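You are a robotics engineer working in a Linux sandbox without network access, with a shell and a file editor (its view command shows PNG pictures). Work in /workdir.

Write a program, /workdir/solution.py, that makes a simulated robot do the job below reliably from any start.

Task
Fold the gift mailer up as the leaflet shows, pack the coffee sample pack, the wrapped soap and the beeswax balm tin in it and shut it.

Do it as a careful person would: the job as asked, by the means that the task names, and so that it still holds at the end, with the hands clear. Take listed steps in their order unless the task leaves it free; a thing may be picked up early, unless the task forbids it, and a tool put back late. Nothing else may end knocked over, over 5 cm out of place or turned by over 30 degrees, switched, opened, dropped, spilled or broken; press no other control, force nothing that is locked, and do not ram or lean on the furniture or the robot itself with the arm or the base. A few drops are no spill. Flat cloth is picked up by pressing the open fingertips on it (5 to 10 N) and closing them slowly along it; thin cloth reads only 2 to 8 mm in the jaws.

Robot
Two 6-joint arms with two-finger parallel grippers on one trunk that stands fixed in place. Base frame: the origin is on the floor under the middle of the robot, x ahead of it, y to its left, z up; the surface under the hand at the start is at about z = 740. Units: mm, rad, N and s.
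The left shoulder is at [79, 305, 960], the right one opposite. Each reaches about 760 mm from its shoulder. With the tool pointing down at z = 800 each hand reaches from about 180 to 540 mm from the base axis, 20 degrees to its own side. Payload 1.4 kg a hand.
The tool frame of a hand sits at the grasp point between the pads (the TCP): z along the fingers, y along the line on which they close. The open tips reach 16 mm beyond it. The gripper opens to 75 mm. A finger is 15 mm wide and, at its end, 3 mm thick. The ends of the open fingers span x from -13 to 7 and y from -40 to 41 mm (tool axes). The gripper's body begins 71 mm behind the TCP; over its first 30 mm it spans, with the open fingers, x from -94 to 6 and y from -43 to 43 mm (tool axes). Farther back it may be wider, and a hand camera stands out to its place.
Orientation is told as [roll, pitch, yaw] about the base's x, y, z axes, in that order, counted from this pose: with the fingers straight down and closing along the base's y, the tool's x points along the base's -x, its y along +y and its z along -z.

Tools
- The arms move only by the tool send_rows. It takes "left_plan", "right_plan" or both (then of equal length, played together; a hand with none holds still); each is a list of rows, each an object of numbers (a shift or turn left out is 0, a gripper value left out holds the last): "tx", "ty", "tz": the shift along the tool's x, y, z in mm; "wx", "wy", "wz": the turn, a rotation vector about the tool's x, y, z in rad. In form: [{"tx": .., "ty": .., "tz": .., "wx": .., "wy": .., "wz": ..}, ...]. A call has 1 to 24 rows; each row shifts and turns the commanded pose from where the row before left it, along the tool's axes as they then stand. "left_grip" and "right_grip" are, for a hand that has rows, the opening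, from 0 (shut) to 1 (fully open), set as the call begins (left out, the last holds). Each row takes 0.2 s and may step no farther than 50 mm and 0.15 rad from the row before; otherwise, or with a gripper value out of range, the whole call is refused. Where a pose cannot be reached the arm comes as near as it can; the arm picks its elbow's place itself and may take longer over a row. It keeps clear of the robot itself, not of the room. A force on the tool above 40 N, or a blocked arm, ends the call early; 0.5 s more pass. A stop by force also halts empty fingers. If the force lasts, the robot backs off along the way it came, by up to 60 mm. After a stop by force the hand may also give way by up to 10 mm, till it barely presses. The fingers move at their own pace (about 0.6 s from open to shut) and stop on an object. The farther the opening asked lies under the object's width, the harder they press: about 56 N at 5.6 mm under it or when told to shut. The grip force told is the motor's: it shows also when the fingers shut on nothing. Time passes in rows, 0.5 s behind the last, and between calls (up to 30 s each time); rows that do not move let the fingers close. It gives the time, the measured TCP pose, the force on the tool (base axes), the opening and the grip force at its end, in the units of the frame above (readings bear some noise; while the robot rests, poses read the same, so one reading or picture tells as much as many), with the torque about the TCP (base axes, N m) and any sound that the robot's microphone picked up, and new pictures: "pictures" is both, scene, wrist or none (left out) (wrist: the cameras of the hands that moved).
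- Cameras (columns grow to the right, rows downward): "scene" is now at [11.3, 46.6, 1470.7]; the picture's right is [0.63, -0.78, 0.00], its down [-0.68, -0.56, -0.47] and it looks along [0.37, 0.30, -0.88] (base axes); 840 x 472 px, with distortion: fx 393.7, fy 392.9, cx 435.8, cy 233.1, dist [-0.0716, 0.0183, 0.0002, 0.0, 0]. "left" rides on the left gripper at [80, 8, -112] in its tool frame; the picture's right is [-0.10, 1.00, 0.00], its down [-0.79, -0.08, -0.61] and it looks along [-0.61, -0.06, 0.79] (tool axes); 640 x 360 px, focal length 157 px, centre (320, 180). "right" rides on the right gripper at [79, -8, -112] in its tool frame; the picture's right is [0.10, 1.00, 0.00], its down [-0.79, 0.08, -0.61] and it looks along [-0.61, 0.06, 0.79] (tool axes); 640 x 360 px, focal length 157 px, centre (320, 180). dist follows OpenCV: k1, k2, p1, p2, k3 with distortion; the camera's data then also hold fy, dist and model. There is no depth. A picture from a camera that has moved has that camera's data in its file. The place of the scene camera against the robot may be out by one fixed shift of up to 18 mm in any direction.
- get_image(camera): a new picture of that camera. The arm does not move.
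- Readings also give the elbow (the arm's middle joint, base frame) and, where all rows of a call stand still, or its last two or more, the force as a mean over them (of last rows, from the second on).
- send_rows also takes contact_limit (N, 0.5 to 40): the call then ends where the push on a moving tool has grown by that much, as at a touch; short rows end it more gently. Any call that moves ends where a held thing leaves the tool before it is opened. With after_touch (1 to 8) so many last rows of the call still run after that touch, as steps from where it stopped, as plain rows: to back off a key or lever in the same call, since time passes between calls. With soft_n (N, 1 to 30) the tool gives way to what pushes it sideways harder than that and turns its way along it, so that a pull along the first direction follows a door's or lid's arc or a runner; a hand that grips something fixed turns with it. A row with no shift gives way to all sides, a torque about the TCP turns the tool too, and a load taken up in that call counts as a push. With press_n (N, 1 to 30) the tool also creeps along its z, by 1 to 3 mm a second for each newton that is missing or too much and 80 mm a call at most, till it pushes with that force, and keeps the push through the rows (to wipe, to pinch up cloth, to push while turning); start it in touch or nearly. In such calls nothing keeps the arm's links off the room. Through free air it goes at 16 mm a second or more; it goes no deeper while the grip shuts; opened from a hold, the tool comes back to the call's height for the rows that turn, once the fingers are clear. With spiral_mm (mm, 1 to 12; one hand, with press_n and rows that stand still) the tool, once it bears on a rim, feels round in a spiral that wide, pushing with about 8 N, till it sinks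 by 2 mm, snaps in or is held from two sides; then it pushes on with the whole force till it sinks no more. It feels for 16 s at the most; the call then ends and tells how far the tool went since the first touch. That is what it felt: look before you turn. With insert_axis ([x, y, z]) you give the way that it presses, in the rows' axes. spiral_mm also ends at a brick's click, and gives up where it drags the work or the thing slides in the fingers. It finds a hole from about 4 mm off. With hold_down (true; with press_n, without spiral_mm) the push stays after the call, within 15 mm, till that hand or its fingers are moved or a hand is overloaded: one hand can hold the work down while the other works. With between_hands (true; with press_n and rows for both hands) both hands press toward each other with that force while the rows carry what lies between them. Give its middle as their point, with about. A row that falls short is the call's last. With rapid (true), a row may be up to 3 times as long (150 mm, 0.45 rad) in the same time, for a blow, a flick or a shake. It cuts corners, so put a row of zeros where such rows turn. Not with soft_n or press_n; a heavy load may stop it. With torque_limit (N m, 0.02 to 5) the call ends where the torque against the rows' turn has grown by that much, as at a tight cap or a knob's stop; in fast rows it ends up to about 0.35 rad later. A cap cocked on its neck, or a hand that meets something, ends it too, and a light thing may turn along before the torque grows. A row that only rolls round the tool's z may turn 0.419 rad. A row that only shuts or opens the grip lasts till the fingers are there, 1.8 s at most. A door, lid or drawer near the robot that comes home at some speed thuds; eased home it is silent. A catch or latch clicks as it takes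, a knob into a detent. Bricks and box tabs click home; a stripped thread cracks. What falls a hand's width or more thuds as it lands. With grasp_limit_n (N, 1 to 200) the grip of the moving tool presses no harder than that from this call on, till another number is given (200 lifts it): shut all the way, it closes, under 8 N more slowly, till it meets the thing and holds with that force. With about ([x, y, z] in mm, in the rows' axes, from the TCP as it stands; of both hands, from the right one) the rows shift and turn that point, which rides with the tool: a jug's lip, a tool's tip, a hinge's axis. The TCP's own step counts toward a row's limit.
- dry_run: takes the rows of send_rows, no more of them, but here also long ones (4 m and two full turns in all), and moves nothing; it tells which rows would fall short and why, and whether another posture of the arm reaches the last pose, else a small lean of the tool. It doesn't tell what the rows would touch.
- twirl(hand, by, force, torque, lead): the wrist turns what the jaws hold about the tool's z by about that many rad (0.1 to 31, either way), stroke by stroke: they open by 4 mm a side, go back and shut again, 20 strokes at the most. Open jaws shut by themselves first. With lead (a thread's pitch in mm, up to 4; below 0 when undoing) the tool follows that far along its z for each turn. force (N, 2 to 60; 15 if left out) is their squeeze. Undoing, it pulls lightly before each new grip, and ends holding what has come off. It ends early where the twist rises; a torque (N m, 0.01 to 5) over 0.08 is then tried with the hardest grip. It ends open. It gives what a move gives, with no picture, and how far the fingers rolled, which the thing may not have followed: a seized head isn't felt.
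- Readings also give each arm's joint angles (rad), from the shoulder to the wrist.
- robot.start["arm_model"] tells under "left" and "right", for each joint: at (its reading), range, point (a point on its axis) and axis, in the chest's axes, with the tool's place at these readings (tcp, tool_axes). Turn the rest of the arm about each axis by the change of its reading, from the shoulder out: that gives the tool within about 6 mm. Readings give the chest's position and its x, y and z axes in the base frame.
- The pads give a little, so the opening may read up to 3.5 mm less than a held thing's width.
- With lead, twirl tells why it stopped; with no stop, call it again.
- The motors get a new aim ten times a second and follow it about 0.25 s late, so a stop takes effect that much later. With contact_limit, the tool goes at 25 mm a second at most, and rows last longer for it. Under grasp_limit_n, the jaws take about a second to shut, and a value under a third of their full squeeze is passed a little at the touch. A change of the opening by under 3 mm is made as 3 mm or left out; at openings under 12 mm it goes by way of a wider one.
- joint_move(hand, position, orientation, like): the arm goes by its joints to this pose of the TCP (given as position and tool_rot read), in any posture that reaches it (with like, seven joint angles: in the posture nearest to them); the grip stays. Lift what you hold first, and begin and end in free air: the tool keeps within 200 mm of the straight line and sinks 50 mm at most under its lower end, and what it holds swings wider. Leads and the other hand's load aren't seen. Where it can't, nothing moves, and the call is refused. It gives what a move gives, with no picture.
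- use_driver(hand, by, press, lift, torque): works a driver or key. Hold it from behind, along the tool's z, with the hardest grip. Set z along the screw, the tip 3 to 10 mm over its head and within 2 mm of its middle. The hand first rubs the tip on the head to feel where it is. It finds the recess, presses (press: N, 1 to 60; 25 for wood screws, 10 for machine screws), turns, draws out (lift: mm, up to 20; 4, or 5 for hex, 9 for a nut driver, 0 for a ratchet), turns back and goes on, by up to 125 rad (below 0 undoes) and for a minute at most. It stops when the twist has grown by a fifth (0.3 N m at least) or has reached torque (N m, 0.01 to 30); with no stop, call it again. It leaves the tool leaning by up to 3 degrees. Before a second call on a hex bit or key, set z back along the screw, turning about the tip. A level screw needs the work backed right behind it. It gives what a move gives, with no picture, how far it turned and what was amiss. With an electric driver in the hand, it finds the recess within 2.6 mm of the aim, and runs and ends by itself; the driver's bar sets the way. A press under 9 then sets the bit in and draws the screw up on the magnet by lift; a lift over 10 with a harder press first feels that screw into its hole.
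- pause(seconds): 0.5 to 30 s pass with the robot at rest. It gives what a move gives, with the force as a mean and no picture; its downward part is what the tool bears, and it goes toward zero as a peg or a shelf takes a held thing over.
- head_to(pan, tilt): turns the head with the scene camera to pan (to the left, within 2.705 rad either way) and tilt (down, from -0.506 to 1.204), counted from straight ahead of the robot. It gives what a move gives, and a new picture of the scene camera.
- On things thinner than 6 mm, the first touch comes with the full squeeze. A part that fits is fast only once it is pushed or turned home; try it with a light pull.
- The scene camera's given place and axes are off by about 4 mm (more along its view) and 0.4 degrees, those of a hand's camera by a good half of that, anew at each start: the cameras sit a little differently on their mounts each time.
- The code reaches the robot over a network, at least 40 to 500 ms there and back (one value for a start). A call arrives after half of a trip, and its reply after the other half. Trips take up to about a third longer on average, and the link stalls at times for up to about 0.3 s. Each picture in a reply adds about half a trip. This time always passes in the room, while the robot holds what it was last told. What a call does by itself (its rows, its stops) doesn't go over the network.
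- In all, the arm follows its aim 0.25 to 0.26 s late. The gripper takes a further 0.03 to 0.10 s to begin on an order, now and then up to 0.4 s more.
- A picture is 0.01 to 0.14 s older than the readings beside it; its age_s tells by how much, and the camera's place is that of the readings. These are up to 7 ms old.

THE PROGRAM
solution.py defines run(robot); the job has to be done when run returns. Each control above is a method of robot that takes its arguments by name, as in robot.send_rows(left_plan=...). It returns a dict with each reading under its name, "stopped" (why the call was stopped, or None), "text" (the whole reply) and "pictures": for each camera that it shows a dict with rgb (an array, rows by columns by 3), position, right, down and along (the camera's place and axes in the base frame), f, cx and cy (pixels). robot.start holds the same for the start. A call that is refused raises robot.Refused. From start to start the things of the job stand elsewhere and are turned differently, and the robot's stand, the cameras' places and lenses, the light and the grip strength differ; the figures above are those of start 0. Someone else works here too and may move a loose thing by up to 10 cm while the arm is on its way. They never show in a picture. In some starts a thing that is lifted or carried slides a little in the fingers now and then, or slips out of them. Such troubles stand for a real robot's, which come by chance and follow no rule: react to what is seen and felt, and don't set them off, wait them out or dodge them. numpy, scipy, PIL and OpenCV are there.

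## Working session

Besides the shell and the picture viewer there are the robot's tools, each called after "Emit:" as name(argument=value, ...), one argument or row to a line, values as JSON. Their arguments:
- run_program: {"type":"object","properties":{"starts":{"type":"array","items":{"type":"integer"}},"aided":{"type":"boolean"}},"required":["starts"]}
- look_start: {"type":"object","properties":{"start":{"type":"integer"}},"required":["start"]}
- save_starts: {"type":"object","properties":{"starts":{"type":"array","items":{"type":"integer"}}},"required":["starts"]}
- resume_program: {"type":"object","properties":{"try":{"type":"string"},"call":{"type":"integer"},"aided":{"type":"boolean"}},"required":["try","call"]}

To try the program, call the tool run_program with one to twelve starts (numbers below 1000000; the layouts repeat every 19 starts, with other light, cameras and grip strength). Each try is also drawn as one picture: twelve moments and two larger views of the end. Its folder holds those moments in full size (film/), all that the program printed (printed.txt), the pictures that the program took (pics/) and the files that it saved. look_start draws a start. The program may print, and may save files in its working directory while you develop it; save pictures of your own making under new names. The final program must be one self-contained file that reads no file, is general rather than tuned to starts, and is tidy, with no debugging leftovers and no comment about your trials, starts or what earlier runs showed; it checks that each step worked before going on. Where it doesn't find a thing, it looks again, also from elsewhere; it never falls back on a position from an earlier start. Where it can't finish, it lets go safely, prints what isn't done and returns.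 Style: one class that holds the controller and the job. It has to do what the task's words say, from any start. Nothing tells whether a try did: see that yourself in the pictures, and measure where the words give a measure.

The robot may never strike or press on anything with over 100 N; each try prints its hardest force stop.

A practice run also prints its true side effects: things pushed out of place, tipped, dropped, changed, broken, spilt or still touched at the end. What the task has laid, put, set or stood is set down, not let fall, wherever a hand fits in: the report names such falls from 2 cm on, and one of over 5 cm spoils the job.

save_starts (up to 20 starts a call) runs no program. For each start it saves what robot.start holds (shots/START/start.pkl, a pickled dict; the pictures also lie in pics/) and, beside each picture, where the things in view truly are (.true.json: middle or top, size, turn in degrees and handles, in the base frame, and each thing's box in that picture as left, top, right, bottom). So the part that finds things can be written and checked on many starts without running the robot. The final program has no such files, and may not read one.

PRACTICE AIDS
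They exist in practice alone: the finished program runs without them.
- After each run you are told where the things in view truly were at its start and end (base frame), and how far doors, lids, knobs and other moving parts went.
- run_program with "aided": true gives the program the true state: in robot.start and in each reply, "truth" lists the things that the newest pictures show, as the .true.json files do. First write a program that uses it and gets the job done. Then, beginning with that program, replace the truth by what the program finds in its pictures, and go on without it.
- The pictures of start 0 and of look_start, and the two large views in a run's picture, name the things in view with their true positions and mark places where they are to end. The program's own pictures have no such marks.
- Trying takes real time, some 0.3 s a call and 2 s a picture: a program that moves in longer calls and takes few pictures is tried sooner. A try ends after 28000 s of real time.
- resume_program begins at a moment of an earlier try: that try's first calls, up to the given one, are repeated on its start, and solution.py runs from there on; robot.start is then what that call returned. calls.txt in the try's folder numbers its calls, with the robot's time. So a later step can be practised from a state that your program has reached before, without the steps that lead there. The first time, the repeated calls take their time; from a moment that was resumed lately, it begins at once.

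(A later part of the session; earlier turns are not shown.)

```bash
cd /workdir && cat src/e_motion.py src/f_place.py
```

```text
    # ---- Moving

    def tip(self, hand, pad=0.):
        """Where the fingertip truly is; pad is its distance from the middle, along the tool's y."""
        tcp, tool = self.forward(hand, self.posture(hand))[:2]
        return self.to_box(tcp + tool @ vec(0, pad, TIP))

    def tool(self, hand):
        return self.heading().T @ self.forward(hand, self.posture(hand))[1]

    def levers(self, hand, q, point):
        """How a point on the tool moves for each joint's turn, in the mailer's axes."""
        _, _, pivots, axes = self.forward(hand, q)
        return np.cross(axes, self.to_world(point) - pivots) @ self.heading(), axes

    def spring(self, hand, point):
        """The soft arm's stiffness at a point on the tool, as a matrix."""
        levers = self.levers(hand, self.posture(hand), point)[0]
        return np.linalg.inv(levers.T @ (levers / STIFFNESS[:, None]) / 1000)

    def command(self, hand, point, tool, force=(0, 0, 0), pad=0.):
        """The joint command under which the soft arm has its fingertip at the point while it pushes with the force,
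        and the room that this leaves to the arm's limits and to the platform."""
        tool = self.heading() @ tool
        q, room = self.inverse(hand, self.to_world(point) - tool @ vec(0, pad, TIP), tool)
        levers, axes = self.levers(hand, q, point)
        give = levers @ vec(*force) / 1000 / STIFFNESS
        excess = max(np.linalg.norm(give @ levers) / 120, np.linalg.norm(give @ axes) / .34)
        q = q - np.radians(self[hand]) + give / max(excess, 1)      # a larger lag would count as a blocked arm
        limits = self.chain[hand]['limits']
        to_limits = np.degrees(np.minimum(q - limits[:, 0], limits[:, 1] - q).min())
        return q, min(room, to_limits, (self.platform_gap(hand, q) - 10) / 2)

    def solve(self, hand, point, tool, *force, pad=0.):
        """The joint command for a pose, with the tool turned a little about its fingertip if it is out of reach else."""
        for give in (0, 2, 4, 7, 10, 14, 19):
            q, room = max((self.command(hand, point, turned(axis, give) @ tool, *force, pad=pad)
                           for axis in (AXES if give else [UP])), key=lambda option: option[1])
            if room > 0:
                return q
        raise Setback(f'the {hand} hand cannot reach {np.round(self.to_world(point))}')

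    def play(self, paths, step=40., grips=None, **options):
        """Takes the hands together through lists of joint commands; grips are openings in mm."""
        length = max(map(len, paths.values()))
        goals = [{hand: path[min(index, len(path) - 1)] for hand, path in paths.items()} for index in range(length)]
        options.update({hand + '_grip': float(opening) / 75 for hand, opening in (grips or {}).items()})
        stops = 0
        while goals:
            plans, ends = self.rows(goals, step)
            self.send(**{hand + '_plan': plan[:24] for hand, plan in plans.items()}, **options)
            if self.reading['stopped'] or 'out of reach' in self.reading['text']:
                stops += 1 if 'held thing' in str(self.reading['stopped']) else 3
                self.aim.update({hand: self.joints(hand) for hand in paths})
                if stops > 5:
                    raise Setback('an arm was stopped')
                goals = goals[np.argmin([sum(np.abs(q - self.aim[h]).sum() for h, q in g.items()) for g in goals]):]
            else:
                reached, self.aim = ends[:24][-1][0], {**self.aim, **ends[:24][-1][1]}
                goals = goals[reached:]

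    def rows(self, goals, step):
        """Rows for each hand and, for each row, how many goals are reached by then and the commands at its end."""
        plans, ends, last = {hand: [] for hand in goals[0]}, [], self.aim
        for index, goal in enumerate(goals):
            count = max(self.rows_needed(hand, last[hand], q, step) for hand, q in goal.items())
            lines = {hand: np.linspace(last[hand], q, count + 1) for hand, q in goal.items()}
            for hand, line in lines.items():
                poses = [self.forward(hand, q)[:2] for q in line]
                for (here, tool), (there, next_tool) in zip(poses, poses[1:]):
                    values = np.r_[tool.T @ (there - here), rotvec(tool.T @ next_tool)]
                    plans[hand].append(dict(zip(('tx', 'ty', 'tz', 'wx', 'wy', 'wz'), map(float, values))))
            ends += [(index + k // count, {hand: line[k] for hand, line in lines.items()}) for k in range(1, count + 1)]
            last = goal
        return plans, ends

    def rows_needed(self, hand, start, goal, step):
        poses = [self.forward(hand, q)[:2] for q in np.linspace(start, goal, 7)]
        need = max(max(np.linalg.norm(b[0] - a[0]) / step, np.linalg.norm(rotvec(a[1].T @ b[1])) / .14)
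                   for a, b in zip(poses, poses[1:]))
        return max(1, int(np.ceil(6 * need)))

    def move(self, hand, *ways, pad=0., grip=None, **options):
        """One hand goes through ways of (point, tool axes[, force])."""
        self.play({hand: [self.solve(hand, *way, pad=pad) for way in ways]},
                  grips=None if grip is None else {hand: grip}, **options)

    def steer(self, hand, point, tool, force=(0, 0, 0), pad=0., within=1.5, most=3., tries=3, **options):
        """Goes to a pose, then makes up for what the soft arm falls short by, with so many newtons at most."""
        extra = np.zeros(3)
        for _ in range(tries):
            self.move(hand, (point, tool, force + extra), pad=pad, **options)
            error = point - self.tip(hand, pad)
            if np.linalg.norm(error) < within:
                break
            extra = capped(extra + self.spring(hand, point) @ error, most)
        return error

    def follow(self, hand, way, knots, holder, share=1., pad=0., boost=3.):
        """Pushes a fingertip through way(*knot) for these knots, never far ahead of where it has got to, while the
        other hand, at the holder's point, takes up that share of the push. Tells whether it got to the end."""
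        other, (spot, grasp, load) = HANDS[hand == 'left'], holder
        knots = np.concatenate([np.linspace(a, b, 30) for a, b in zip(knots, knots[1:])])
        points = np.array([way(*knot)[0] for knot in knots])
        run = np.r_[0, np.cumsum(np.linalg.norm(np.diff(points, axis=0), axis=1))]

        def at(distance):
            return way(*(np.interp(distance, run, column) for column in knots.T))

        reached, push, sideways, stalls = 0, 0, np.zeros(3), 0
        for _ in range(int(run[-1] / 2.3) + 6):
            goal = min(reached + 7, run[-1])
            point, tool, force = at(goal)
            heading = unit(point - at(goal - 3)[0])
            force = force + push * heading + sideways
            self.play({hand: [self.solve(hand, point, tool, force, pad=pad)],
                       other: [self.solve(other, spot, grasp, load - share * force * (1, 1, 0))]}, step=12)
            error = point - self.tip(hand, pad)
            short = error @ heading
            if goal - short > run[-1] - 2:
                return True
            stalls = stalls + 1 if push >= boost and goal - short < reached + 1 else 0
            if stalls > 1:
                break
            push = np.clip(push + .15 * short, -1, boost)
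            sideways = capped(sideways + .5 * self.spring(hand, point) @ (error - short * heading), 2)
            reached = max(goal - short, 0)
        return False

    def grip(self, hand, opening, limit=200):
        """Opens or shuts the fingers while the arm rests. Tells the opening reached."""
        self.send(**{hand + '_plan': [{}] * 3, hand + '_grip': opening / 75}, grasp_limit_n=limit)
        return self.reading[hand + '_opening']

    def send(self, **call):
        self.note(self.robot.send_rows(**call))

    def wait(self, seconds):
        self.note(self.robot.pause(seconds=seconds))

    def note(self, reply):
        self.reading = reply
        self.clicks += reply['text'].count('click')
        if reply['stopped']:
            self.aim = {hand: self.joints(hand) for hand in HANDS}

    def park(self, poses):
        """Takes the hands out of the scene camera's view of the work."""
        self.play({hand: [self.inverse(hand, *pose)[0]] for hand, pose in poses.items()})

    # ---- Bringing the mailer to where it can be worked on

    def footprint(self):
        """Points of the mailer's edges as seen from above, as complex numbers in its own frame."""
        frames, rim = list(self.frames().values()), self.rim[::3]
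        return np.array([frames[int(panel)][0][:, :2] @ (x, y) + frames[int(panel)][1]
                         for x, y, _, _, panel, _ in rim]) @ (1, 1j, 0)

    def clearance(self, poses, points):
        """How far these points of the mailer stay from the other things on the table, for each of its poses."""
        places = poses[..., :1] + 1j * poses[..., 1:2] + points * np.exp(1j * np.radians(poses[..., 2:]))
        cells = self.cells(places)
        return self.free[tuple(np.clip(np.round(part), 0, 300).astype(int) for part in (cells.real, cells.imag))].min(-1)

    def station(self, stage):
        """The pose for a stage that is nearest to its best one while the mailer and the worksites round it are free."""
        best, least, most, worksites = STATIONS[stage]
        poses = np.stack(np.meshgrid(*np.linspace(least, most, 11).T), -1).reshape(-1, 3)
        room = self.clearance(poses, np.r_[self.footprint(), worksites])
        return poses[np.argmax(np.minimum(room, 16) - .15 * np.linalg.norm((poses - best) * (1, 1, 3), axis=1))]

    def route(self, goal):
        """Poses by way of which the mailer gets to the goal, with a detour where it would brush something."""
        start, points = self['box'], self.footprint()
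        turn = (goal[2] - start[2] + 180) % 360 - 180
        middle = complex(points.real.max() + points.real.min(), points.imag.max() + points.imag.min()) / 2
        first, last = (complex(x, y) + middle * np.exp(1j * np.radians(yaw)) for x, y, yaw in (start, goal))
        shares = np.linspace(0, 1, 41)
        ticks = np.arange(-150, 151, 15)
        detours = (ticks[:, None] + 1j * ticks).reshape(-1, 1)
        options = []
        for delay in (0, .15):
            yaws = start[2] + turn * np.clip((shares - delay) / (1 - 2 * delay), 0, 1)
            places = first + (last - first) * shares + detours * np.minimum(np.minimum(shares, 1 - shares) / .15, 1)
            places -= middle * np.exp(1j * np.radians(yaws))
            options.append(np.stack(np.broadcast_arrays(places.real, places.imag, yaws), -1))
        options = np.concatenate(options)
        cramped = (np.maximum(22 - self.clearance(options, points), 0) ** 2).mean(1)
        astray = (np.maximum(330 - options[..., 0], 0) + np.maximum(options[..., 1] - 290, 0)).mean(1)
        length = np.linalg.norm(np.diff(options[..., :2], axis=1), axis=2).sum(1)
        return options[np.argmin(cramped + .2 * astray + .03 * length)]

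    def bring(self, stage):
        goal = self.station(stage)
        for strokes in range(10):
            error = self['box'] - goal
            if np.hypot(*error[:2]) < 14 + strokes and abs((error[2] + 180) % 360 - 180) < 5 + strokes / 3:
                return
            (self.carry if self['front wall'] > 60 else self.drag)(self.route(goal))
            self.survey()
        raise Setback('the mailer does not get to where it is worked on')

    def along(self, poses, make):
        """What make() gives with the mailer at each of these poses."""
        here, results = self['box'], []
        try:
            for pose in poses:
                self.state[SLOT['box']] = pose
                results.append(make())
        finally:
            self.state[SLOT['box']] = here
        return results

    def polar(self, hand, point):
        """Distance and bearing, in the mailer's axes, of a point from an arm's foot."""
        offset = point - self.to_box(self.chain[hand]['points'][0])
        return np.hypot(*offset[:2]), np.degrees(np.arctan2(offset[1], offset[0]))

    def reaching(self, hand, point, aside):
        """Axes of a tool that leans back as far as its reach demands, its camera aside or towards the arm's foot."""
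        distance, bearing = self.polar(hand, point)
        lean = np.clip((distance - 420) / 5, 5, 45 if aside else 30)
        camera = 180 if not aside else 90 if hand == 'left' else -90
        return attitude(bearing + camera, -lean * cos(bearing), -lean * sin(bearing))

    def drag_points(self, poses):
        """Two flat spots of the blank, far apart, which the hands reach at all these poses. None where there are none."""
        flat = [index for index, (turn, _) in enumerate(self.frames().values()) if turn[2, 2] > .997]
        grid = np.array([(x, y) for x in range(-180, 181, 30) for y in range(-75, 230, 30)], float)
        around = grid[:, None] + [(-13, -13), (-13, 13), (13, -13), (13, 13), (0, 0)]
        options = {hand: [] for hand in HANDS}
        for point in np.c_[grid, np.full(len(grid), CARD)][np.isin(self.panel_at(around), flat).all(1)]:
            places = np.array(self.along(poses, lambda: self.to_world(point)))
            for hand, side in zip(HANDS, (1, -1)):
                if places[:, 0].min() < 275 or side * (places[:, 1].mean() - poses[:, 1].mean()) < -40:
                    continue
                reach = max(self.along(poses, lambda: self.polar(hand, point)[0]))
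                commands, rooms = zip(*self.along(poses, lambda: self.command(
                    hand, point, self.reaching(hand, point, reach > 570), (0, 0, -6))))
                if min(rooms) > 7:
                    worth = side * places[:, 1].mean() - .5 * max(reach - 520, 0) - .3 * abs(places[:, 0].mean() - 380)
                    options[hand].append((worth, point, reach > 570, commands))
        pairs = [(left, right) for left in options['left'] for right in options['right']
                 if 130 < np.linalg.norm(left[1] - right[1]) < 290]
        for pair in sorted(pairs, key=lambda pair: -pair[0][0] - pair[1][0]):
            if min(map(self.arm_gap, pair[0][3], pair[1][3])) > 30:
                return {hand: option[1:3] for hand, option in zip(HANDS, pair)}

    def drag(self, route):
        """Slides the flat blank along the first part of a route, with a fingertip of each hand pressed on it."""
        for most in (65, 40, 20):
            run = np.cumsum(np.linalg.norm(np.diff(route, axis=0) * (.25, .25, 1), axis=1))
            poses = route[:2 + np.searchsorted(run, run[-1] / np.ceil(run[-1] / most) - .01)]
            spots = self.drag_points(poses[np.linspace(0, len(poses) - 1, 4).astype(int)])
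            if spots:
                break
        else:
            raise Setback('the hands do not both reach the blank')

        def way(hand, height=0., force=(0, 0, 0)):
            point, aside = spots[hand]
            return point + height * UP, self.reaching(hand, point, aside), force

        self.play({hand: [self.solve(hand, *way(hand, height)) for height in (170, 90)] for hand in HANDS},
                  grips={hand: 0 for hand in HANDS})
        self.look(*HANDS, 'scene')
        poses = poses + np.linspace(self['box'] - poses[0], (0, 0, 0), len(poses))
        self.play({hand: [self.solve(hand, *way(hand, 5))] for hand in HANDS}, step=25)
        self.play({hand: [self.solve(hand, *way(hand, 0, -6 * UP))] for hand in HANDS}, step=8)
        poses = poses[np.linspace(0, len(poses) - 1, 10).round().astype(int)]
        headings = {hand: unit(np.gradient(self.along(poses, lambda: self.to_world(spots[hand][0])), axis=0))
                    for hand in HANDS}
        paths, forces = {hand: [] for hand in HANDS}, {}
        for index, pose in enumerate(poses):
            self.state[SLOT['box']] = pose
            for hand in HANDS:
                forces[hand] = 3.6 * headings[hand][index] @ self.heading() - 6 * UP
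                paths[hand].append(self.solve(hand, *way(hand, 0, forces[hand])))
        self.play(paths, step=15)
        for _ in range(3):
            errors = {hand: (spots[hand][0] - self.tip(hand)) * (1, 1, 0) for hand in HANDS}
            print('drag', errors, forces)
            if max(map(np.linalg.norm, errors.values())) < 7:
                break
            for hand in HANDS:
                forces[hand] += capped(self.spring(hand, spots[hand][0]) @ errors[hand] * (1, 1, 0), 1.5)
            self.play({hand: [self.solve(hand, *way(hand, 0, forces[hand]))] for hand in HANDS}, step=15)
        tips = np.array([self.to_world(self.tip(hand)) for hand in HANDS]) @ (1, 1j, 0)
        points = np.array([spots[hand][0] for hand in HANDS]) @ (1, 1j, 0)
        turn = np.angle((tips[0] - tips[1]) / (points[0] - points[1]))
        place = tips.mean() - points.mean() * np.exp(1j * turn)
        self.state[SLOT['box']] = place.real, place.imag, np.degrees(turn)
        print('drag to', poses[-1], 'got', self['box'])
        self.play({hand: [self.solve(hand, *way(hand, height)) for height in (4, 70)] for hand in HANDS}, step=20)

    def carry(self, route):
        """Takes the mailer by its front wall and slides it along a route."""
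        def way(height=0.):
            angle = self['front wall']
            return arc(-35, -1, angle, 26) + height * UP, turned(X, 90 - angle) @ attitude(180, -18)

        self.park({'right': PARKED['right']})
        self.move('left', way(190), way(90), grip=40)
        self.look('left')
        self.move('left', way(45))
        self.steer('left', *way(), within=3)
        self.grip('left', 0, 25)
        self.wait(.8)
        if not 1 < self.reading['left_opening'] < 6:
            raise Setback('the front wall is not in the fingers')
        poses = route[::3].tolist() + [route[-1]]
        self.play({'left': self.along(poses, lambda: self.solve('left', *way(3)))}, step=25)
        self.state[SLOT['box']] = route[-1]
        self.move('left', way())
        self.grip('left', 40)
        self.move('left', way(60), way(190))
```

```bash
cd /workdir && cat src/g_fold.py src/h_pack.py
```

```text
    # ---- Folding the tray

    def hold(self, hand, point, tool, force=(0, 0, -16)):
        """Presses a fingertip on the mailer to keep it in place."""
        self.move(hand, (point + (0, -70, 170), tool), (point + 90 * UP, tool), grip=0)
        self.look(hand)
        self.move(hand, (point + 18 * UP, tool))
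        self.move(hand, (point + 2 * UP, tool), (point, tool, -4 * UP), (point, tool, force), step=8)

    def unhold(self, hand, point, tool):
        self.move(hand, (point, tool, -4 * UP), (point + 5 * UP, tool), (point + 90 * UP, tool),
                  (point + (0, -70, 170), tool), step=25)

    def prise(self, crease, x):
        """Lifts a flap off the table: one fingertip presses on its crease, the other grips its edge and rocks it up."""
        (_, y), (end, _) = PANELS[crease][1:3]
        width = max(end * (v - y) for _, v in PANELS[crease][3])
        point, opening = vec(x, y - 7 * end, CARD), width + 15

        def tool(lean):
            return attitude(180, 0, -end * lean)

        pad = -end * opening / 2
        self.move('left', (point + 90 * UP, tool(-3)), pad=pad, grip=opening, grasp_limit_n=200)
        self.look('left')
        self.steer('left', point + 8 * UP, tool(-3), pad=pad, step=25)
        middle = point - pad * tool(-3)[:, 1]
        self.move('left', (middle + 2 * UP, tool(-3)), (middle, tool(-3), -15 * UP), step=8)
        print('tips', self.tip('left', pad), self.tip('left', -pad))
        self.grip('left', 0, 18)
        self.wait(.6)
        print('edge', width, self.reading['left_opening'], self.reading['left_grip_force'])
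        if not width - 6 < self.reading['left_opening'] < width + 11:
            raise Setback(f'the edge of the {crease} is not in the fingers')
        pad = -end * self.reading['left_opening'] / 2
        point = vec(*self.tip('left', pad)[:2], CARD)
        self.expect(crease, 21, 8)
        self.move('left', *[(point, tool(lean), -18 * UP) for lean in np.linspace(0, 48, 15)], pad=pad)
        self.wait(4)
        self.move('left', (point + UP, tool(48)), pad=pad, grip=72, grasp_limit_n=200)
        self.move('left', (point + 30 * UP, tool(48)), (point + 90 * UP, tool(0)), pad=pad)
        self.look('left', shift=5)

    def raise_walls(self):
        """The right hand folds the front wall over and keeps it down while the left hand does so with the back wall."""
        def way(end, angle, radius, lean, push=0., height=0.):
            return (arc(-30 * end, end, angle, radius) + height * UP, attitude(180, 0, end * lean),
                    push * vec(0, -end * sin(angle), cos(angle)))

        def front(*values):
            return [way(-1, *value) for value in values]

        def back(*values):
            return [way(1, *value) for value in values]

        holder = vec(-15, 10, CARD), attitude(180, -5, 35)
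        self.hold('left', *holder)
        self.move('right', *front((3, 75, 45, 0, 70)), grip=0)
        self.look('right')
        self.steer('right', *way(-1, 3, 75, 45), step=25, within=2)
        self.expect('front wall', 140, 4)
        self.move('right', *front((6, 47, 45), (20, 44, 45, 1), (40, 43, 45, 2), (60, 43, 45, 2.5), (80, 43, 45, 3),
                                  (100, 43, 48, 4), (120, 43, 52, 4.5), (135, 43, 56, 5)), step=15)
        point, tool, _ = way(-1, 139, 42, 58)
        self.move('right', (point, tool, (0, 3, -6)), (point, tool, (0, 4, -11)), step=10)
        self.unhold('left', *holder)
        for ear in ('left front ear', 'right front ear'):
            self.expect(ear, -8, 5)
        self.move('left', *back((1, 218, 42, 0, 70)), grip=0)
        self.look('left', shift=4)
        self.steer('left', *way(1, 1, 218, 45), step=25, within=2)
        self.move('left', *back((1.5, 189, 45), (10, 185, 45), (30, 178, 45, .5), (50, 172, 45, .7), (70, 166, 45, 1)),
                  step=25)
        self.wait(2)
        self.move('left', *back((50, 172, 45, .5), (30, 178, 50), (3, 170, 60)), step=25)
        self.move('left', *back((4, 100, 60), (7, 42, 60, .5)), step=20)
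        self.move('left', *back((25, 42, 60, 1.5), (45, 42, 60, 2.5), (60, 42, 55, 3), (80, 42, 45, 3.5),
                                (100, 42, 40, 4.5), (120, 42, 35, 5), (135, 42, 35, 6), (140, 42, 35, 8)), step=15)
        self.wait(8)
        self.move('left', *back((125, 42, 35, 3), (100, 42, 40, 1), (70, 42, 45), (55, 60, 45), (45, 120, 45)), step=25)
        self.move('right', *front((135, 42, 56, 4), (110, 43, 50, 1.5), (65, 43, 45), (65, 110, 45)), step=25)
        for crease, angle in (('front wall', 82), ('back wall', 78), ('left front ear', 0), ('right front ear', 0)):
            self.expect(crease, angle, 5)
        for crease in ('lid', 'tuck flap'):
            self.doubt(crease, 3)

    def fold_ears(self, side):
        """Sweeps the two ears of a side inwards, low down, so that their walls keep their set."""
        hand, other = hands(side)
        holder = vec(-30 * side, -3, CARD), facing(-side, 12, 27)

        def way(angle, gap, outward, forward, push=0., radius=34., height=0.):
            along, across = vec(side * cos(angle), -end * sin(angle), 0), vec(side * sin(angle), end * cos(angle), 0)
            return (vec(side * 85, end * 50.5, 11 + height) + radius * along + gap * across,
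                    facing(side, outward, forward), -push * across)

        self.hold(other, *holder)
        end, ear = -1, f'{hand} front ear'
        if self[ear] < 70:
            self.move(hand, way(0, 60, 30, 7, height=170), way(0, 30, 48, 7, height=80), grip=0)
            self.look(hand)
            self.steer(hand, *way(0, 30, 48, 7), step=30, within=3)
            self.expect(ear, 82, 8)
            self.move(hand, way(0, 19, 48, 9), way(30, 9, 48, 12, .7), way(60, 5, 45, 15, 1), way(90, 4, 42, 15, 1.1),
                      way(115, 6, 42, 15, 1.2), way(139, 8, 42, 15, 1.3), step=12)
            self.wait(5)
            self.move(hand, way(115, 6, 42, 15, 1), way(85, 6, 42, 15), way(60, 12, 45, 15), way(40, 12, 45, 15, 0, 60),
                      step=25)
        else:
            self.move(hand, way(0, 0, 30, 7, 0, 90, 170), way(0, 0, 48, 7, 0, 85, 60), grip=0)
        end, ear = 1, f'{hand} back ear'
        if self[ear] < 70:
            self.move(hand, way(0, -10, 48, 8, 0, 75, 5), way(0, 26, 48, 5, 0, 70), step=30)
            self.look(hand)
            self.steer(hand, *way(0, 26, 48, 5), step=30, within=3)
            self.expect(ear, 82, 8)
            self.move(hand, way(0, 13, 48, 5), way(30, 8, 48, 12, .7), way(60, 7, 45, 22, 1), way(90, 4, 42, 30, 1.1, 33),
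                      way(115, 4, 40, 34, 1.3, 32), way(140, 5, 40, 36, 1.5, 32), step=12)
            self.wait(5)
            self.move(hand, way(115, 4, 40, 32, 1, 32), way(85, 6, 42, 30, 0, 32), way(60, 14, 45, 25), step=25)
        self.move(hand, way(40, 14, 45, 20, 0, 60), way(40, 14, 45, 20, 0, 80, 80), way(40, 14, 30, 20, 0, 130, 170), step=25)
        self.unhold(other, *holder)

    def lid_grip(self, side, angle, tilt=None, back=0.):
        """Where the hand that is free pinches the lid, standing at that angle, while this side is worked on."""
        height, lean = (110, 55) if side > 0 else (92, 64)
        tool = turned(X, (tilt or angle) - 90) @ attitude(0, -side * lean)
        return arc(-60 * side, 1, angle, height) - back * tool[:, 2], tool

    def take_lid(self, side):
        """Pinches the lid, stands it upright and presses the mailer down by it. Tells the pose that holds it so."""
        hand = hands(side)[1]
        self.move(hand, self.lid_grip(side, 80, 97, 110), grip=60, grasp_limit_n=200)
        self.look(hand)
        angle = self['back wall'] + self['lid'] / 2
        self.move(hand, self.lid_grip(side, angle, 97, 100), self.lid_grip(side, angle + 3, 92, 50), step=30)
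        self.steer(hand, *self.lid_grip(side, angle + 5, 90), step=20)
        self.move(hand, self.lid_grip(side, 90), grip=0, step=8)
        self.wait(.5)
        if not 1 < self.reading[hand + '_opening'] < 6:
            raise Setback('the lid is not in the fingers')
        self.expect('back wall', 89, 3)
        self.expect('lid', 3, 3)
        holder = *self.lid_grip(side, 92), -6 * UP
        self.steer(hand, *holder, step=8, within=3)
        return holder

    def drop_lid(self, side):
        hand = hands(side)[1]
        self.move(hand, self.lid_grip(side, 92))
        self.grip(hand, 60)
        self.move(hand, self.lid_grip(side, 90, 96, 100))
        self.expect('back wall', 85, 6)
        self.doubt('lid', 4)

    def roll_side(self, side):
        """Gets a finger under a side flap while the mailer is lifted by its lid, and rolls the flap over the ears."""
        hand, other = hands(side)

        def flat(x, z, outward):
            return vec(side * x, 0, z), facing(side, outward, 15)

        def way(wall, curl, radius, outward, forward, push, pull=0.):
            outer, top, inner, normal = (vec(side * cos(a), 0, sin(a))
                                         for a in (wall, wall + .7 * curl, wall + curl, wall + curl + 90))
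            return (vec(side * 88.2, -16, CARD / 2) + 53.2 * outer + 6.7 * top + radius * inner - 2 * normal,
                    facing(side, outward, forward), push * normal + pull * inner)

        spot, grasp, load = self.take_lid(side)
        self.move(hand, flat(235, 170, 30), flat(232, 70, 40), pad=3 * side, grip=0, grasp_limit_n=200)
        self.look(hand, shift=5)
        self.steer(hand, *flat(222, 8, 50), pad=3 * side, step=25)
        self.steer(other, spot + 32 * UP, grasp, step=10, within=3)
        self.move(hand, flat(186, 8, 50), flat(186, 25, 48), pad=3 * side, step=15)
        self.move(other, (spot, grasp), (spot, grasp, load / 2), (spot, grasp, load), step=10)
        self.expect(f'{hand} outer wall', 14, 6)
        self.look(hand, shift=4)
        self.move(hand, way(20, 10, 36, 45, 15, .7), way(50, 16, 38, 42, 18, 1), way(75, 20, 38, 35, 28, 1.2),
                  way(90, 30, 36, 32, 34, 1.8), pad=3 * side, step=15)
        self.move(hand, way(90, 55, 35, 28, 38, 2.5), pad=28 * side, grip=50, step=10)
        self.move(hand, way(90, 75, 35, 26, 40, 2.8), way(90, 92, 35, 22, 40, 2.8, .5), pad=28 * side, step=10)
        for opening, x, y, z, outward, push in ((46, 94, -4, 38, 10, 2.5), (39, 92, 2, 28, 3, 2), (28, 91, 6, 22, 0, 1.2)):
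            self.steer(hand, vec(side * x, y, z), facing(side, outward, 38), vec(-side, 0, -push), pad=-side * opening / 2,
                       grip=opening, step=8, within=4, most=2, tries=2)
        for crease, angle in (('outer wall', 90), ('wall top', 83), ('inner wall', 97), ('front ear', 90), ('back ear', 90)):
            self.expect(f'{hand} {crease}', angle, 3)
        self.lock(side)
        self.drop_lid(side)

    def lock(self, side):
        """Forks the double wall lightly and strokes it down till its tab clicks home."""
        hand, clicks = hands(side)[0], self.clicks
        point, tool = vec(side * 85.5, 8, 24), facing(side, 0, 38)
        for opening in (9.2, 8.9, 8.6, 9.):
            self.steer(hand, point, tool, -.7 * UP, step=8, within=3)
            self.grip(hand, opening)
            self.move(hand, (point - 10 * UP, tool, (0, 3, -14)), step=8)
            self.wait(1.5)
            print('lock', self.tip(hand), self.reading[hand + '_opening'], self.reading[hand + '_grip_force'])
            self.move(hand, (self.tip(hand), tool), step=12)
            if self.clicks > clicks:
                self.locked.add(hand)
                break
            self.grip(hand, 14)
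        self.grip(hand, 24)
        self.move(hand, (self.tip(hand) - 110 * tool[:, 2], tool), (vec(side * 150, -60, 200), facing(side, 10, 30)), step=25)
        self.expect('front wall', 88, 3)

    # ---- Packing

    def ground(self, place):
        """Height of what one of the goods lies on at this place."""
        x, y, _ = np.abs(self.to_box(place))
        on_board = (place @ (1, 1j, 0) - self.board[0]) / self.board[1]
        if x < 80 and y < 48:
            return CARD
        return BOARD[2] * (abs(on_board.real) < BOARD[0] / 2 and abs(on_board.imag) < BOARD[1] / 2)

    def locate(self, name, shot, radius):
        """Looks for one of the goods within this distance of where it was. Tells whether it showed."""
        score, place, bearing = self.spot(name, shot, self.goods[name][0], radius, 2.)
        if score > .55:
            place = onto(self.corrected(shot), place, self.to_world(UP * (self.ground(place) + THICK))[2])
            score, *self.goods[name] = self.spot(name, shot, place, 8, 1.)
        print('locate', name, shot['name'], round(score, 2), self.to_box(place), bearing - self['box'][2])
        return score > .55

    def is_packed(self, name):
        """Finds one of the goods anywhere on the table, and tells whether it lies well inside the mailer."""
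        self.park(PARKED)
        shot = self.shoot('scene')
        if not (self.locate(name, shot, 30) or self.locate(name, shot, 130) or self.locate(name, shot, 400)):
            raise Setback(f'the {name} is not to be seen')
        x, y, _ = self.to_box(self.goods[name][0])
        return abs(x) < 62 and abs(y - 4) < 30

    def choose_grasp(self, name):
        """A hand, and its lean and axes, to take one of the goods across its width as it has to go into the mailer."""
        (place, bearing), (length, width) = self.goods[name], GOODS[name][0]
        point, options = self.to_box(place) - 12 * UP, []
        for hand in HANDS:
            for lean in (36, 44, 28, 20, 12, 4):
                for camera in bearing - self['box'][2] + np.arange(0, 360, 15 if length == width else 180):
                    tool = attitude(camera, lean * cos(camera), lean * sin(camera))
                    room = min(self.command(hand, point + height * UP, tool)[1] for height in (0, 75))
                    if room > 2:
                        options.append((min(room, 30) / 3 - abs(lean - 36) - 6 * (hand == 'left'), hand, lean, camera))
        if not options:
            raise Setback(f'the {name} is out of reach')
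        return max(options)[1:]

    def pack(self, name):
        """Picks one of the goods up and sets it down in its place in the mailer."""
        (length, width), _, slot = GOODS[name]
        if self.is_packed(name):
            return
        hand, lean, camera = self.choose_grasp(name)

        def above(height):
            place, bearing = self.goods[name]
            turn = camera + (length != width) * ((bearing - self['box'][2] - camera + 90) % 180 - 90)
            return self.to_box(place) + (height - THICK) * UP, attitude(turn, lean * cos(turn), lean * sin(turn))

        def check_grip():
            if abs(self.reading[hand + '_opening'] - width) > 7:
                raise Setback(f'the {name} is not in the fingers')

        self.move(hand, above(190), grip=min(width + 24, 75), grasp_limit_n=200)
        self.move(hand, above(100), step=30)
        if not self.locate(name, self.shoot(hand), 36):
            raise Setback(f'the {name} is no longer where it was')
        self.move(hand, above(40), step=30)
        if self.spot(name, self.shoot(hand), self.goods[name][0], 8, 1.)[0] < .55:
            raise Setback(f'the {name} has been moved')
        self.steer(hand, *above(24), step=20)
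        point, tool = above(7)
        self.steer(hand, point, tool, step=10)
        self.move(hand, (point - 8 * UP, tool), (point - 8 * UP, tool, -4 * UP), step=6)
        point[2] = self.tip(hand)[2] + 3
        self.move(hand, (point + 3 * UP, tool))
        self.steer(hand, point, tool, within=1)
        self.grip(hand, 0, 25)
        self.wait(.6)
        print('grip', hand, lean, point, self.reading[hand + '_opening'], self.reading[hand + '_grip_force'])
        check_grip()
        self.move(hand, (point + 20 * UP, tool), step=10)
        check_grip()
        self.move(hand, (point + 75 * UP, tool), step=20)
        inward, forward = -slot[0] / 5, np.clip(lean, 32, 40)
        point = vec(*slot, CARD + 4 + (width * sin(abs(inward)) + length * sin(abs(forward - lean))) / 2)
        gate = [(vec(240, -45, 95), facing(1, 0, 40))] * bool(self.tip(hand)[0] > 90)
        self.move(hand, *gate, (point + (0, -30, 78), facing(1, inward, 46)), step=25)
        check_grip()
        self.look(hand, 'scene')
        self.steer(hand, point + (0, -6, 66), facing(1, inward, 46), step=15)
        check_grip()
        self.move(hand, (point + (0, -2, 28), facing(1, inward, 40)), step=15)
        self.steer(hand, point, facing(1, inward, forward), step=10, most=1.5)
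        self.grip(hand, self.reading[hand + '_opening'] + 7)
        self.goods[name] = self.to_world((*slot, CARD + THICK)), self['box'][2] + 90
        self.move(hand, (point + (0, -6, 28), facing(1, inward, forward)), (point + (0, -25, 70), facing(1, inward, 46)),
                  (point + (0, -80, 125), facing(1, inward, 46)), (point + (0, -70, 190), facing(1, 0, 30)), step=20)
```

```bash
cd /workdir && cat src/i_shut.py src/y_job.py src/dev.py mk.py y/run.py tk.py
```

```text
    # ---- Shutting

    def on_lid(self, panel, x, y, gap, lid, tuck=0.):
        """A point so far off the outside of the lid or the tuck flap at these angles, and the way into that panel."""
        turn, shift = panel_frames({'back wall': 90, 'lid': lid, 'tuck flap': tuck})[panel]
        return turn @ vec(x, y, -gap) + shift, turn[:, 2]

    def astride(self, lid, tuck, tilt, opening, push=0., press=0., slack=0., up=0., x=0.):
        """The open fingers over the corner of lid and tuck flap: one pushes on the flap, one presses on the lid."""
        corner, into_lid = self.on_lid('lid', x, 196.8 + CARD / 2, 0, lid)
        into_flap = turned(X, tuck) @ into_lid
        radius = (opening - slack) * cos(lid - tilt) / sin(max(tuck, 90))
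        return (corner + radius * np.cross(into_flap, X) + turned(X, tilt) @ vec(0, opening / 2, 2 + up),
                turned(X, tilt) @ attitude(0, 42), push * into_flap + press * into_lid)

    def take_tuck(self):
        """Pinches the creased tuck flap with the right hand and presses the mailer down by it."""
        def way(lid, back=0.):
            tuck = self['tuck flap']
            tool = turned(X, lid + tuck) @ attitude(0, 48)
            return self.on_lid('tuck flap', 40, 196.8 + 24, -CARD / 2, lid, tuck)[0] - back * tool[:, 2], tool

        self.move('right', way(0, 100), grip=50, grasp_limit_n=200)
        self.look('right')
        self.steer('right', *way(self['lid'] + self['back wall'] - 90), step=20)
        self.grip('right', 0)
        self.wait(.5)
        if not 1 < self.reading['right_opening'] < 6:
            raise Setback('the tuck flap is not in the fingers')
        holder = *way(0), -6 * UP
        self.steer('right', *holder, step=8, within=3)
        self.expect('back wall', 89, 3)
        self.expect('lid', 1, 3)
        return holder

    def fold_wing(self, side):
        """Sweeps a wing of the lid in, far enough for it to spring back to square."""
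        hand, other = hands(side)

        def way(angle, gap=4., push=None, back=0.):
            along, across = vec(side * cos(angle), -sin(angle), 0), vec(side * sin(angle), cos(angle), 0)
            tool = (turned(UP, -side * np.clip(angle - 110, 0, 40) / 2)
                    @ attitude(90 - 90 * side, side * (60 + .3 * np.clip(angle - 100, 0, 40))))
            return (vec(side * 77.5, 48, 98) + 31 * along + gap * across - back * tool[:, 2], tool,
                    -(1.5 + angle / 90 if push is None else push) * across)

        holder = self.take_lid(side) if side > 0 else self.take_tuck()
        start = max(self[f'{hand} lid wing'] - 10, 0)
        self.move(hand, way(start, 20, 0, 80), grip=0)
        self.look(hand, shift=4)
        self.move(hand, way(start, 20, 0), step=30)
        self.steer(hand, *way(start, 14, 0))
        self.expect(f'{hand} lid wing', 88, 10)
        print('wing', self.follow(hand, way, [(start,), (152,)], holder))
        self.wait(4)
        self.move(hand, way(125, 4, 1.5), way(100, 4, .3), way(85, 8, 0), way(85, 20, 0), step=15)
        self.move(other, holder)
        self.move(hand, way(85, 20, 0, 70), step=30)
        if side > 0:
            self.drop_lid(side)
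        else:
            self.move(other, holder[:2])
            self.grip(other, 40)
            self.move(other, (holder[0] - 90 * holder[1][:, 2], holder[1]))

    def crease_tuck(self):
        """Bends the tuck flap over, so that later it yields before the lid does."""
        def way(tuck, up=0., push=None):
            push = min(tuck / 10 - 1, 2.9 + tuck / 45) if push is None else push
            return self.astride(2, tuck, 4, 36, push, 0, np.interp(tuck, (95, 105), (5, 2)), up, 25)

        holder = self.take_lid(1)
        start = max(self['tuck flap'] - 5, 20)
        point, tool, _ = way(start)
        self.move('right', (point + (90, 16, 9), tool), grip=36)
        self.look('right', shift=4)
        self.move('right', (point + (0, 16, 4), tool), step=25)
        self.steer('right', point + (0, 10, 4), tool)
        self.expect('tuck flap', 72, 10)
        print('tuck', self.follow('right', way, [(start,), (121,)], holder))
        self.wait(3)
        self.move('right', way(95, 0, 2.5), way(70, 0, .3), way(58, 8, 0), step=15)
        self.move('left', holder)
        point, tool, _ = way(58, 14)
        self.move('right', (point, tool), (point + (90, 0, 20), tool), step=30)
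        self.drop_lid(1)

    def shut(self):
        """Keeps the tuck flap bent under while it swings the lid down, and then presses the lid home."""
        def bent(lid, tuck, tilt, flap_moment, lid_moment):
            radius = 31 * cos(lid - tilt) / sin(tuck)
            lever = 95 - 31 * sin(lid - tilt) + radius * cos(tuck)
            push = flap_moment / radius
            return self.astride(lid, tuck, tilt, 31, push, max(lid_moment - push * (radius + 95 * cos(tuck)), 0) / lever)

        def rear(lid, tilt, press):
            point, into_lid = self.on_lid('lid', 0, 101.9 + 70, 3, lid)
            return point, turned(X, tilt) @ attitude(0, 42), press * into_lid

        spot, grasp, load = holder = vec(-85, -5, 56), facing(-1, 30, 22), vec(2, 0, -14)
        self.move('left', (spot + (-50, -30, 120), grasp), (spot + (-10, -10, 50), grasp), grip=0, step=30)
        self.look('left')
        self.steer('left', spot + 8 * UP, grasp, step=25)
        self.move('left', (spot, grasp, -3 * UP), holder, step=8)
        point, tool, _ = self.astride(0, self['tuck flap'], 4, 40, slack=8, up=12)
        self.move('right', (point + (60, 0, 50), tool), grip=40)
        self.look('right', shift=3)
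        start = self['tuck flap'] - 6
        self.steer('right', *self.astride(self['lid'] + self['back wall'] - 90, self['tuck flap'], 4, 40, slack=8, up=12))
        if not self.follow('right', lambda tuck, push: self.astride(0, tuck, 4, 40, push, slack=8),
                           [(start, 0), (max(start + 8, 80), 1), (max(start + 12, 95), 2.8), (111, 4.3)], holder, .5):
            raise Setback('the tuck flap does not bend under')
        self.grip('right', 31)
        self.expect('lid', 45, 20)
        if not self.follow('right', bent, [(1, 112, 4, 150, 20), (15, 112, 8, 150, 60), (45, 112, 25, 150, 110),
                                           (67, 110, 40, 145, 145)], holder, .5):
            raise Setback('the lid does not swing down')
        self.move('right', rear(68, 30, 2.5), rear(69, 15, 3), pad=-15.5, step=8)
        print('down', self.follow('right', rear, [(69, 15, 3), (78, 0, 5), (90, -8, 7)], holder, .5, -15.5, 6))
        self.move('right', rear(91, -8, 12), pad=-15.5, step=8)
        self.wait(8)
        point, tool, _ = rear(90, -8, 0)
        self.move('right', (point, tool), (point + 20 * UP, tool), (point + (60, 0, 110), tool), pad=-15.5, step=15)
        self.move('left', (spot, grasp), (spot + 20 * UP, grasp), (spot + (-50, -30, 120), grasp), step=15)
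        self.expect('lid', 90, 5)
        self.expect('tuck flap', 88, 5)

    # ---- The job

    def get_ready(self):
        self.park(PARKED)
        self.note(self.robot.head_to(pan=.25, tilt=1.05))
        shot = self.shoot('scene')
        self.expect('box', (380, 180, 0), 1)
        if self.search_mailer(shot, np.arange(-180, 180, 4), 300) < .6:
            raise Setback('the mailer is not to be seen')
        self.balance(shot)
        self.map_table(shot)

    def withdraw(self):
        """Lets go of whatever the hands touch and takes them up and away."""
        for hand in HANDS:
            tip, tool, opening = self.tip(hand), self.tool(hand), self.reading[hand + '_opening']
            self.play({hand: [self.joints(hand)]}, step=15)
            if self.reading[hand + '_grip_force'] > 3 and opening > 1:
                self.grip(hand, min(opening + 16, 75))
            out = tip - 70 * tool[:, 2] + 10 * UP
            commands = [self.command(hand, point, tool) for point in (out, vec(*out[:2], max(out[2], 190)))]
            path = [q for q, room in commands if room > 0]
            if path and tip[2] < 220:
                self.play({hand: path}, step=25)

    def attempt(self, what, stage, action, creases, done):
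        """Does a step till it is done; the creases are those that it may change."""
        for _ in range(4):
            try:
                self.bring(stage)
                action()
            except Setback as setback:
                print(f'Trying again to {what}: {setback}.')
                self.withdraw()
            self.survey(creases)
            if done():
                return
        raise Setback(f'could not {what}')

    def steps(self):
        def folding(what, stage, action, creases, least):
            return what, stage, action, creases, lambda: min(self[crease] for crease in creases) > least

        yield folding('prise up the front wall', 'walls', lambda: self.prise('front wall', -30), ['front wall'], 11)
        yield folding('prise up the tuck flap', 'walls', lambda: self.prise('tuck flap', -20), ['tuck flap'], 15)
        yield folding('raise the walls', 'walls', self.raise_walls, ['front wall', 'back wall'], 70)
        for side, name in (1, 'right'), (-1, 'left'):
            yield folding(f'fold in the {name} ears', 'sides', lambda: self.fold_ears(side),
                          [f'{name} front ear', f'{name} back ear'], 70)
        for side, name in (-1, 'left'), (1, 'right'):
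            yield (f'roll the {name} side wall', 'sides', lambda: self.roll_side(side), [f'{name} outer wall'],
                   lambda: name in self.locked)
        for name in GOODS:
            yield f'pack the {name}', 'packing', lambda: self.pack(name), [], lambda: self.is_packed(name)
        yield folding('fold in the right wing', 'packing', lambda: self.fold_wing(1), ['right lid wing'], 80)
        yield folding('crease the tuck flap', 'packing', self.crease_tuck, ['tuck flap'], 60)
        yield folding('fold in the left wing', 'packing', lambda: self.fold_wing(-1), ['left lid wing'], 80)
        yield folding('shut the lid', 'packing', self.shut, ['lid'], 85)

import pickle, base64, time, traceback
np.set_printoptions(precision=1, suppress=True, linewidth=200)
_print=print
def print(*a,**k):
    t=' '.join(map(str,a))
    with open('dev.txt','a') as f: f.write(t+'\n')
    if t.startswith(('Trying','NOT','Traceback','Not','DONE')) or 'Error' in t: _print(t)
def short(n): return ''.join(w[0] for w in n.split())
class Counter:
    def __init__(s,r,n=0): s.r=r;s.n=n;s.start=r.start;s.Refused=r.Refused;s.truth={};s.log=[];s.ways=[];s.see(r.start);s.last=None
    def see(s,d):
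        s.fresh={t['name'].replace('gift mailer ',''):t for t in d.get('truth',[])};s.truth.update(s.fresh)
    def __getattr__(s,k):
        f=getattr(s.r,k)
        def g(**kw):
            d=f(**kw);s.n+=1
            if d.get('pictures'): s.see(d);s.last=d
            x=[l for l in d['text'].split('\n') if not l.startswith(('t:','left_','right_','chest','head','stops so far')) and 'joints allow' not in l and 'picture' not in l and 'camera' not in l]
            if x and k!='get_image': print('!!',s.n,[l[:110] for l in x])
            return d
        return g
class Dev(MailerJob):
    stage=''
    def true_box(s):
        T=s.robot.fresh
        if 'gift mailer' not in T: return None
        PV={n:PANELS[n][1] for n in('front wall','back wall','left outer wall','right outer wall') if n in T}
        A=np.array([(0,0)]+list(PV.values()),float);B=np.array([T['gift mailer']['centre'][:2]]+[T[n]['pivot'][:2] for n in PV],float)
        a=A-A.mean(0);c=B-B.mean(0)
        y=np.degrees(np.arctan2((a[:,0]*c[:,1]-a[:,1]*c[:,0]).sum(),(a*c).sum())) if len(A)>3 else T['gift mailer']['yaw']
        return np.r_[B.mean(0)-turned(UP,y)[:2,:2]@A.mean(0),y]
    def tstr(s,full=False):
        b=s.true_box();T=s.robot.fresh;o=''
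        if b is not None:
            e=s['box']-b;e[2]=(e[2]+180)%360-180;o=f"box {b.round()} err {e}"+(f" tilt {T['gift mailer']['tilt']}" if T['gift mailer']['tilt'] else '')
        return o+' '+' '.join(f"{short(n)}={T[n]['now']:.0f}"+(f"({s[n]:.0f})" if abs(T[n]['now']-s[n])>3 else '') for n in CREASES if n in T and (abs(T[n]['now']-s[n])>3 or full and abs(T[n]['now'])>2))
    def shoot(s,name):
        sh=MailerJob.shoot(s,name);p=dict(s.robot.last['pictures'][name]);p['rgb']=cv2.imencode('.png',p['rgb'])[1]
        s.robot.log.append(dict(n=s.robot.n,stage=s.stage,name=name,picture=p,truth=s.robot.fresh,box=s.true_box(),state=s.state.copy(),cov=s.covariance.astype(np.float32),cast=dict(getattr(s,'cast',{})),reading={k:v for k,v in s.reading.items() if k not in('pictures','truth','arm_model')}))
        return sh
    def check(s,name):
        st={k:v for k,v in s.__dict__.items() if k not in('robot','reading','panel_map')}
        pickle.dump((s.robot.n,st),open(f'ck_{name}.pkl','wb'));print('== checkpoint',name,s.robot.n,s.tstr(True))
exec(DEVX)
def run(robot):
    if STATE:
        n,st=pickle.loads(base64.b64decode(STATE));j=Dev.__new__(Dev);j.__dict__.update(st);j.robot=Counter(robot,n);j.reading=robot.start;j.trace_blank()
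    else: j=Dev(Counter(robot))
    try: main(j)
    except Exception: print(traceback.format_exc()[-900:])
    finally: pickle.dump(j.robot.log,open('log.pkl','wb'));pickle.dump(j.robot.ways,open('ways.pkl','wb'))
"""mk.py exp.py STOP [run ckname] -> dev solution.py"""
import sys,glob,base64,pickle
s=''.join(open(f).read() for f in sorted(glob.glob('src/[a-y]_*.py')))
st=''
if len(sys.argv)>3:
    f=glob.glob(f'runs/{sys.argv[3]}*/ck_{sys.argv[4]}.pkl')[0];b=open(f,'rb').read();st=base64.b64encode(b).decode();print(f.split('/')[1],'call',pickle.loads(b)[0])
open('solution.py','w').write(s+f'\nSTOP={sys.argv[2]}\nSTATE={st!r}\n'+open('src/dev.py').read().replace('exec(DEVX)',open(sys.argv[1]).read()))
compile(open('solution.py').read(),'solution.py','exec')
def _look(s,*c,**k):
    try: return MailerJob.look(s,*c,**k)
    finally: print(' look',s.robot.n,*[x[0] for x in c],f'{s.share:.2f}',s.tstr())
def _survey(s,*a):
    try: return MailerJob.survey(s,*a)
    finally:
        d=max(np.linalg.norm(s.forward(h,s.joints(h))[0]-s.forward(h,s.aim[h])[0]) for h in HANDS)
        print(' survey',s.robot.n,f'{s.share:.2f}',s.tstr(True),f'DRIFT {d:.0f}' if d>12 else '')
def _explain(s,*a): s.share=MailerJob.explain(s,*a);return s.share
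def _recon(s,*a): s.share=MailerJob.reconsider(s,*a);return s.share
Dev.reconsider=_recon
def _solve(s,hand,*way,pad=0.):
    s.robot.ways.append((s.stage,s.robot.n,hand,way,pad));return MailerJob.solve(s,hand,*way,pad=pad)
Dev.look=_look;Dev.survey=_survey;Dev.explain=_explain;Dev.solve=_solve;Dev.share=0;Dev.done=-1
def main(j):
    for k in('locked','packed'): j.__dict__.setdefault(k,set())
    try:
        if j.done<0: j.get_ready();j.done=0
        for i,st in enumerate(j.steps()):
            if i<j.done or i>=STOP: continue
            j.stage=st[0];j.attempt(*st);j.done=i+1;j.check(str(i+1))
        print('DONE',j.robot.n,j.reading['t'])
    except Setback as e: print('NOT DONE',e)
"""tracker test helpers"""
from off import *
import time
from mont import mont
OFF17={'left':[.43,-1.3,1.55,-1.1,1.88,1.2],'right':[-.18,.16,.74,-.93,.42,1.48]}
def short(n): return ''.join(w[0] for w in n.split())
def truth(d,ang):
    T={t['name'].replace('gift mailer ',''):t for t in d.get('truth',[])}
    for n in CREASES:
        if n in T: ang[n]=T[n]['now']
    if 'gift mailer' not in T: return None
    PV={n:PANELS[n][1] for n in('front wall','back wall','left outer wall','right outer wall') if n in T}
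    A=np.array([(0,0)]+list(PV.values()),float);B=np.array([T['gift mailer']['centre'][:2]]+[T[n]['pivot'][:2] for n in PV],float)
    a=A-A.mean(0);c=B-B.mean(0)
    y=np.degrees(np.arctan2((a[:,0]*c[:,1]-a[:,1]*c[:,0]).sum(),(a*c).sum())) if len(A)>3 else T['gift mailer']['yaw']
    return np.r_[B.mean(0)-turned(UP,y)[:2,:2]@A.mean(0),y,T['gift mailer']['tilt']]
def draw(j,shot,k=2,crop=True):
    cam=j.corrected(shot);e=j.edges(cam);im=cv2.resize(shot['rgb'][...,::-1],None,fx=k,fy=k,interpolation=cv2.INTER_CUBIC)
    if len(e['weight']):
        ev=j.evidence(cam,e,np.arange(-1.5,1.6,.5)).max(1)
        for p,v in zip(e['pixels'],ev): cv2.circle(im,np.int32(np.round(((p+.5)*k-.5)*8)),8,(0,255,0) if v>.3 else (0,0,255),-1,cv2.LINE_AA,3)
    for c in cv2.findContours(cv2.resize(shot['hidden'],None,fx=k,fy=k),1,2)[0]: cv2.polylines(im,[c],True,(255,200,0),1)
    if crop and shot['name']=='scene':
        c=(project(cam,j.to_world((0,40,30)))[0]*k).astype(int);c=np.clip(c,(160*k,90*k),(im.shape[1]-160*k,im.shape[0]-90*k))
        im=cv2.resize(im[c[1]-90*k:c[1]+90*k,c[0]-160*k:c[0]+160*k],None,fx=2,fy=2)
    return im
def log(r): return pickle.load(open(glob.glob(f'/workdir/runs/{r}*/log.pkl')[0],'rb'))
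def load(r,s=None):
    return pickle.load(open(sorted(glob.glob(f'/workdir/runs/{r}_start{"*" if s is None else s}/log.pkl'))[0],'rb'))
def restore(e,j=None):
    """job and shot as they stood at a logged picture"""
    j=j or job(17);j.reading=e['reading'];j.state=e['state'].copy();j.covariance=e['cov'].astype(float);j.cast=dict(e['cast'])
    p=dict(e['picture']);p['rgb']=cv2.imdecode(p['rgb'],1);return j,j.develop(e['name'],p)
```

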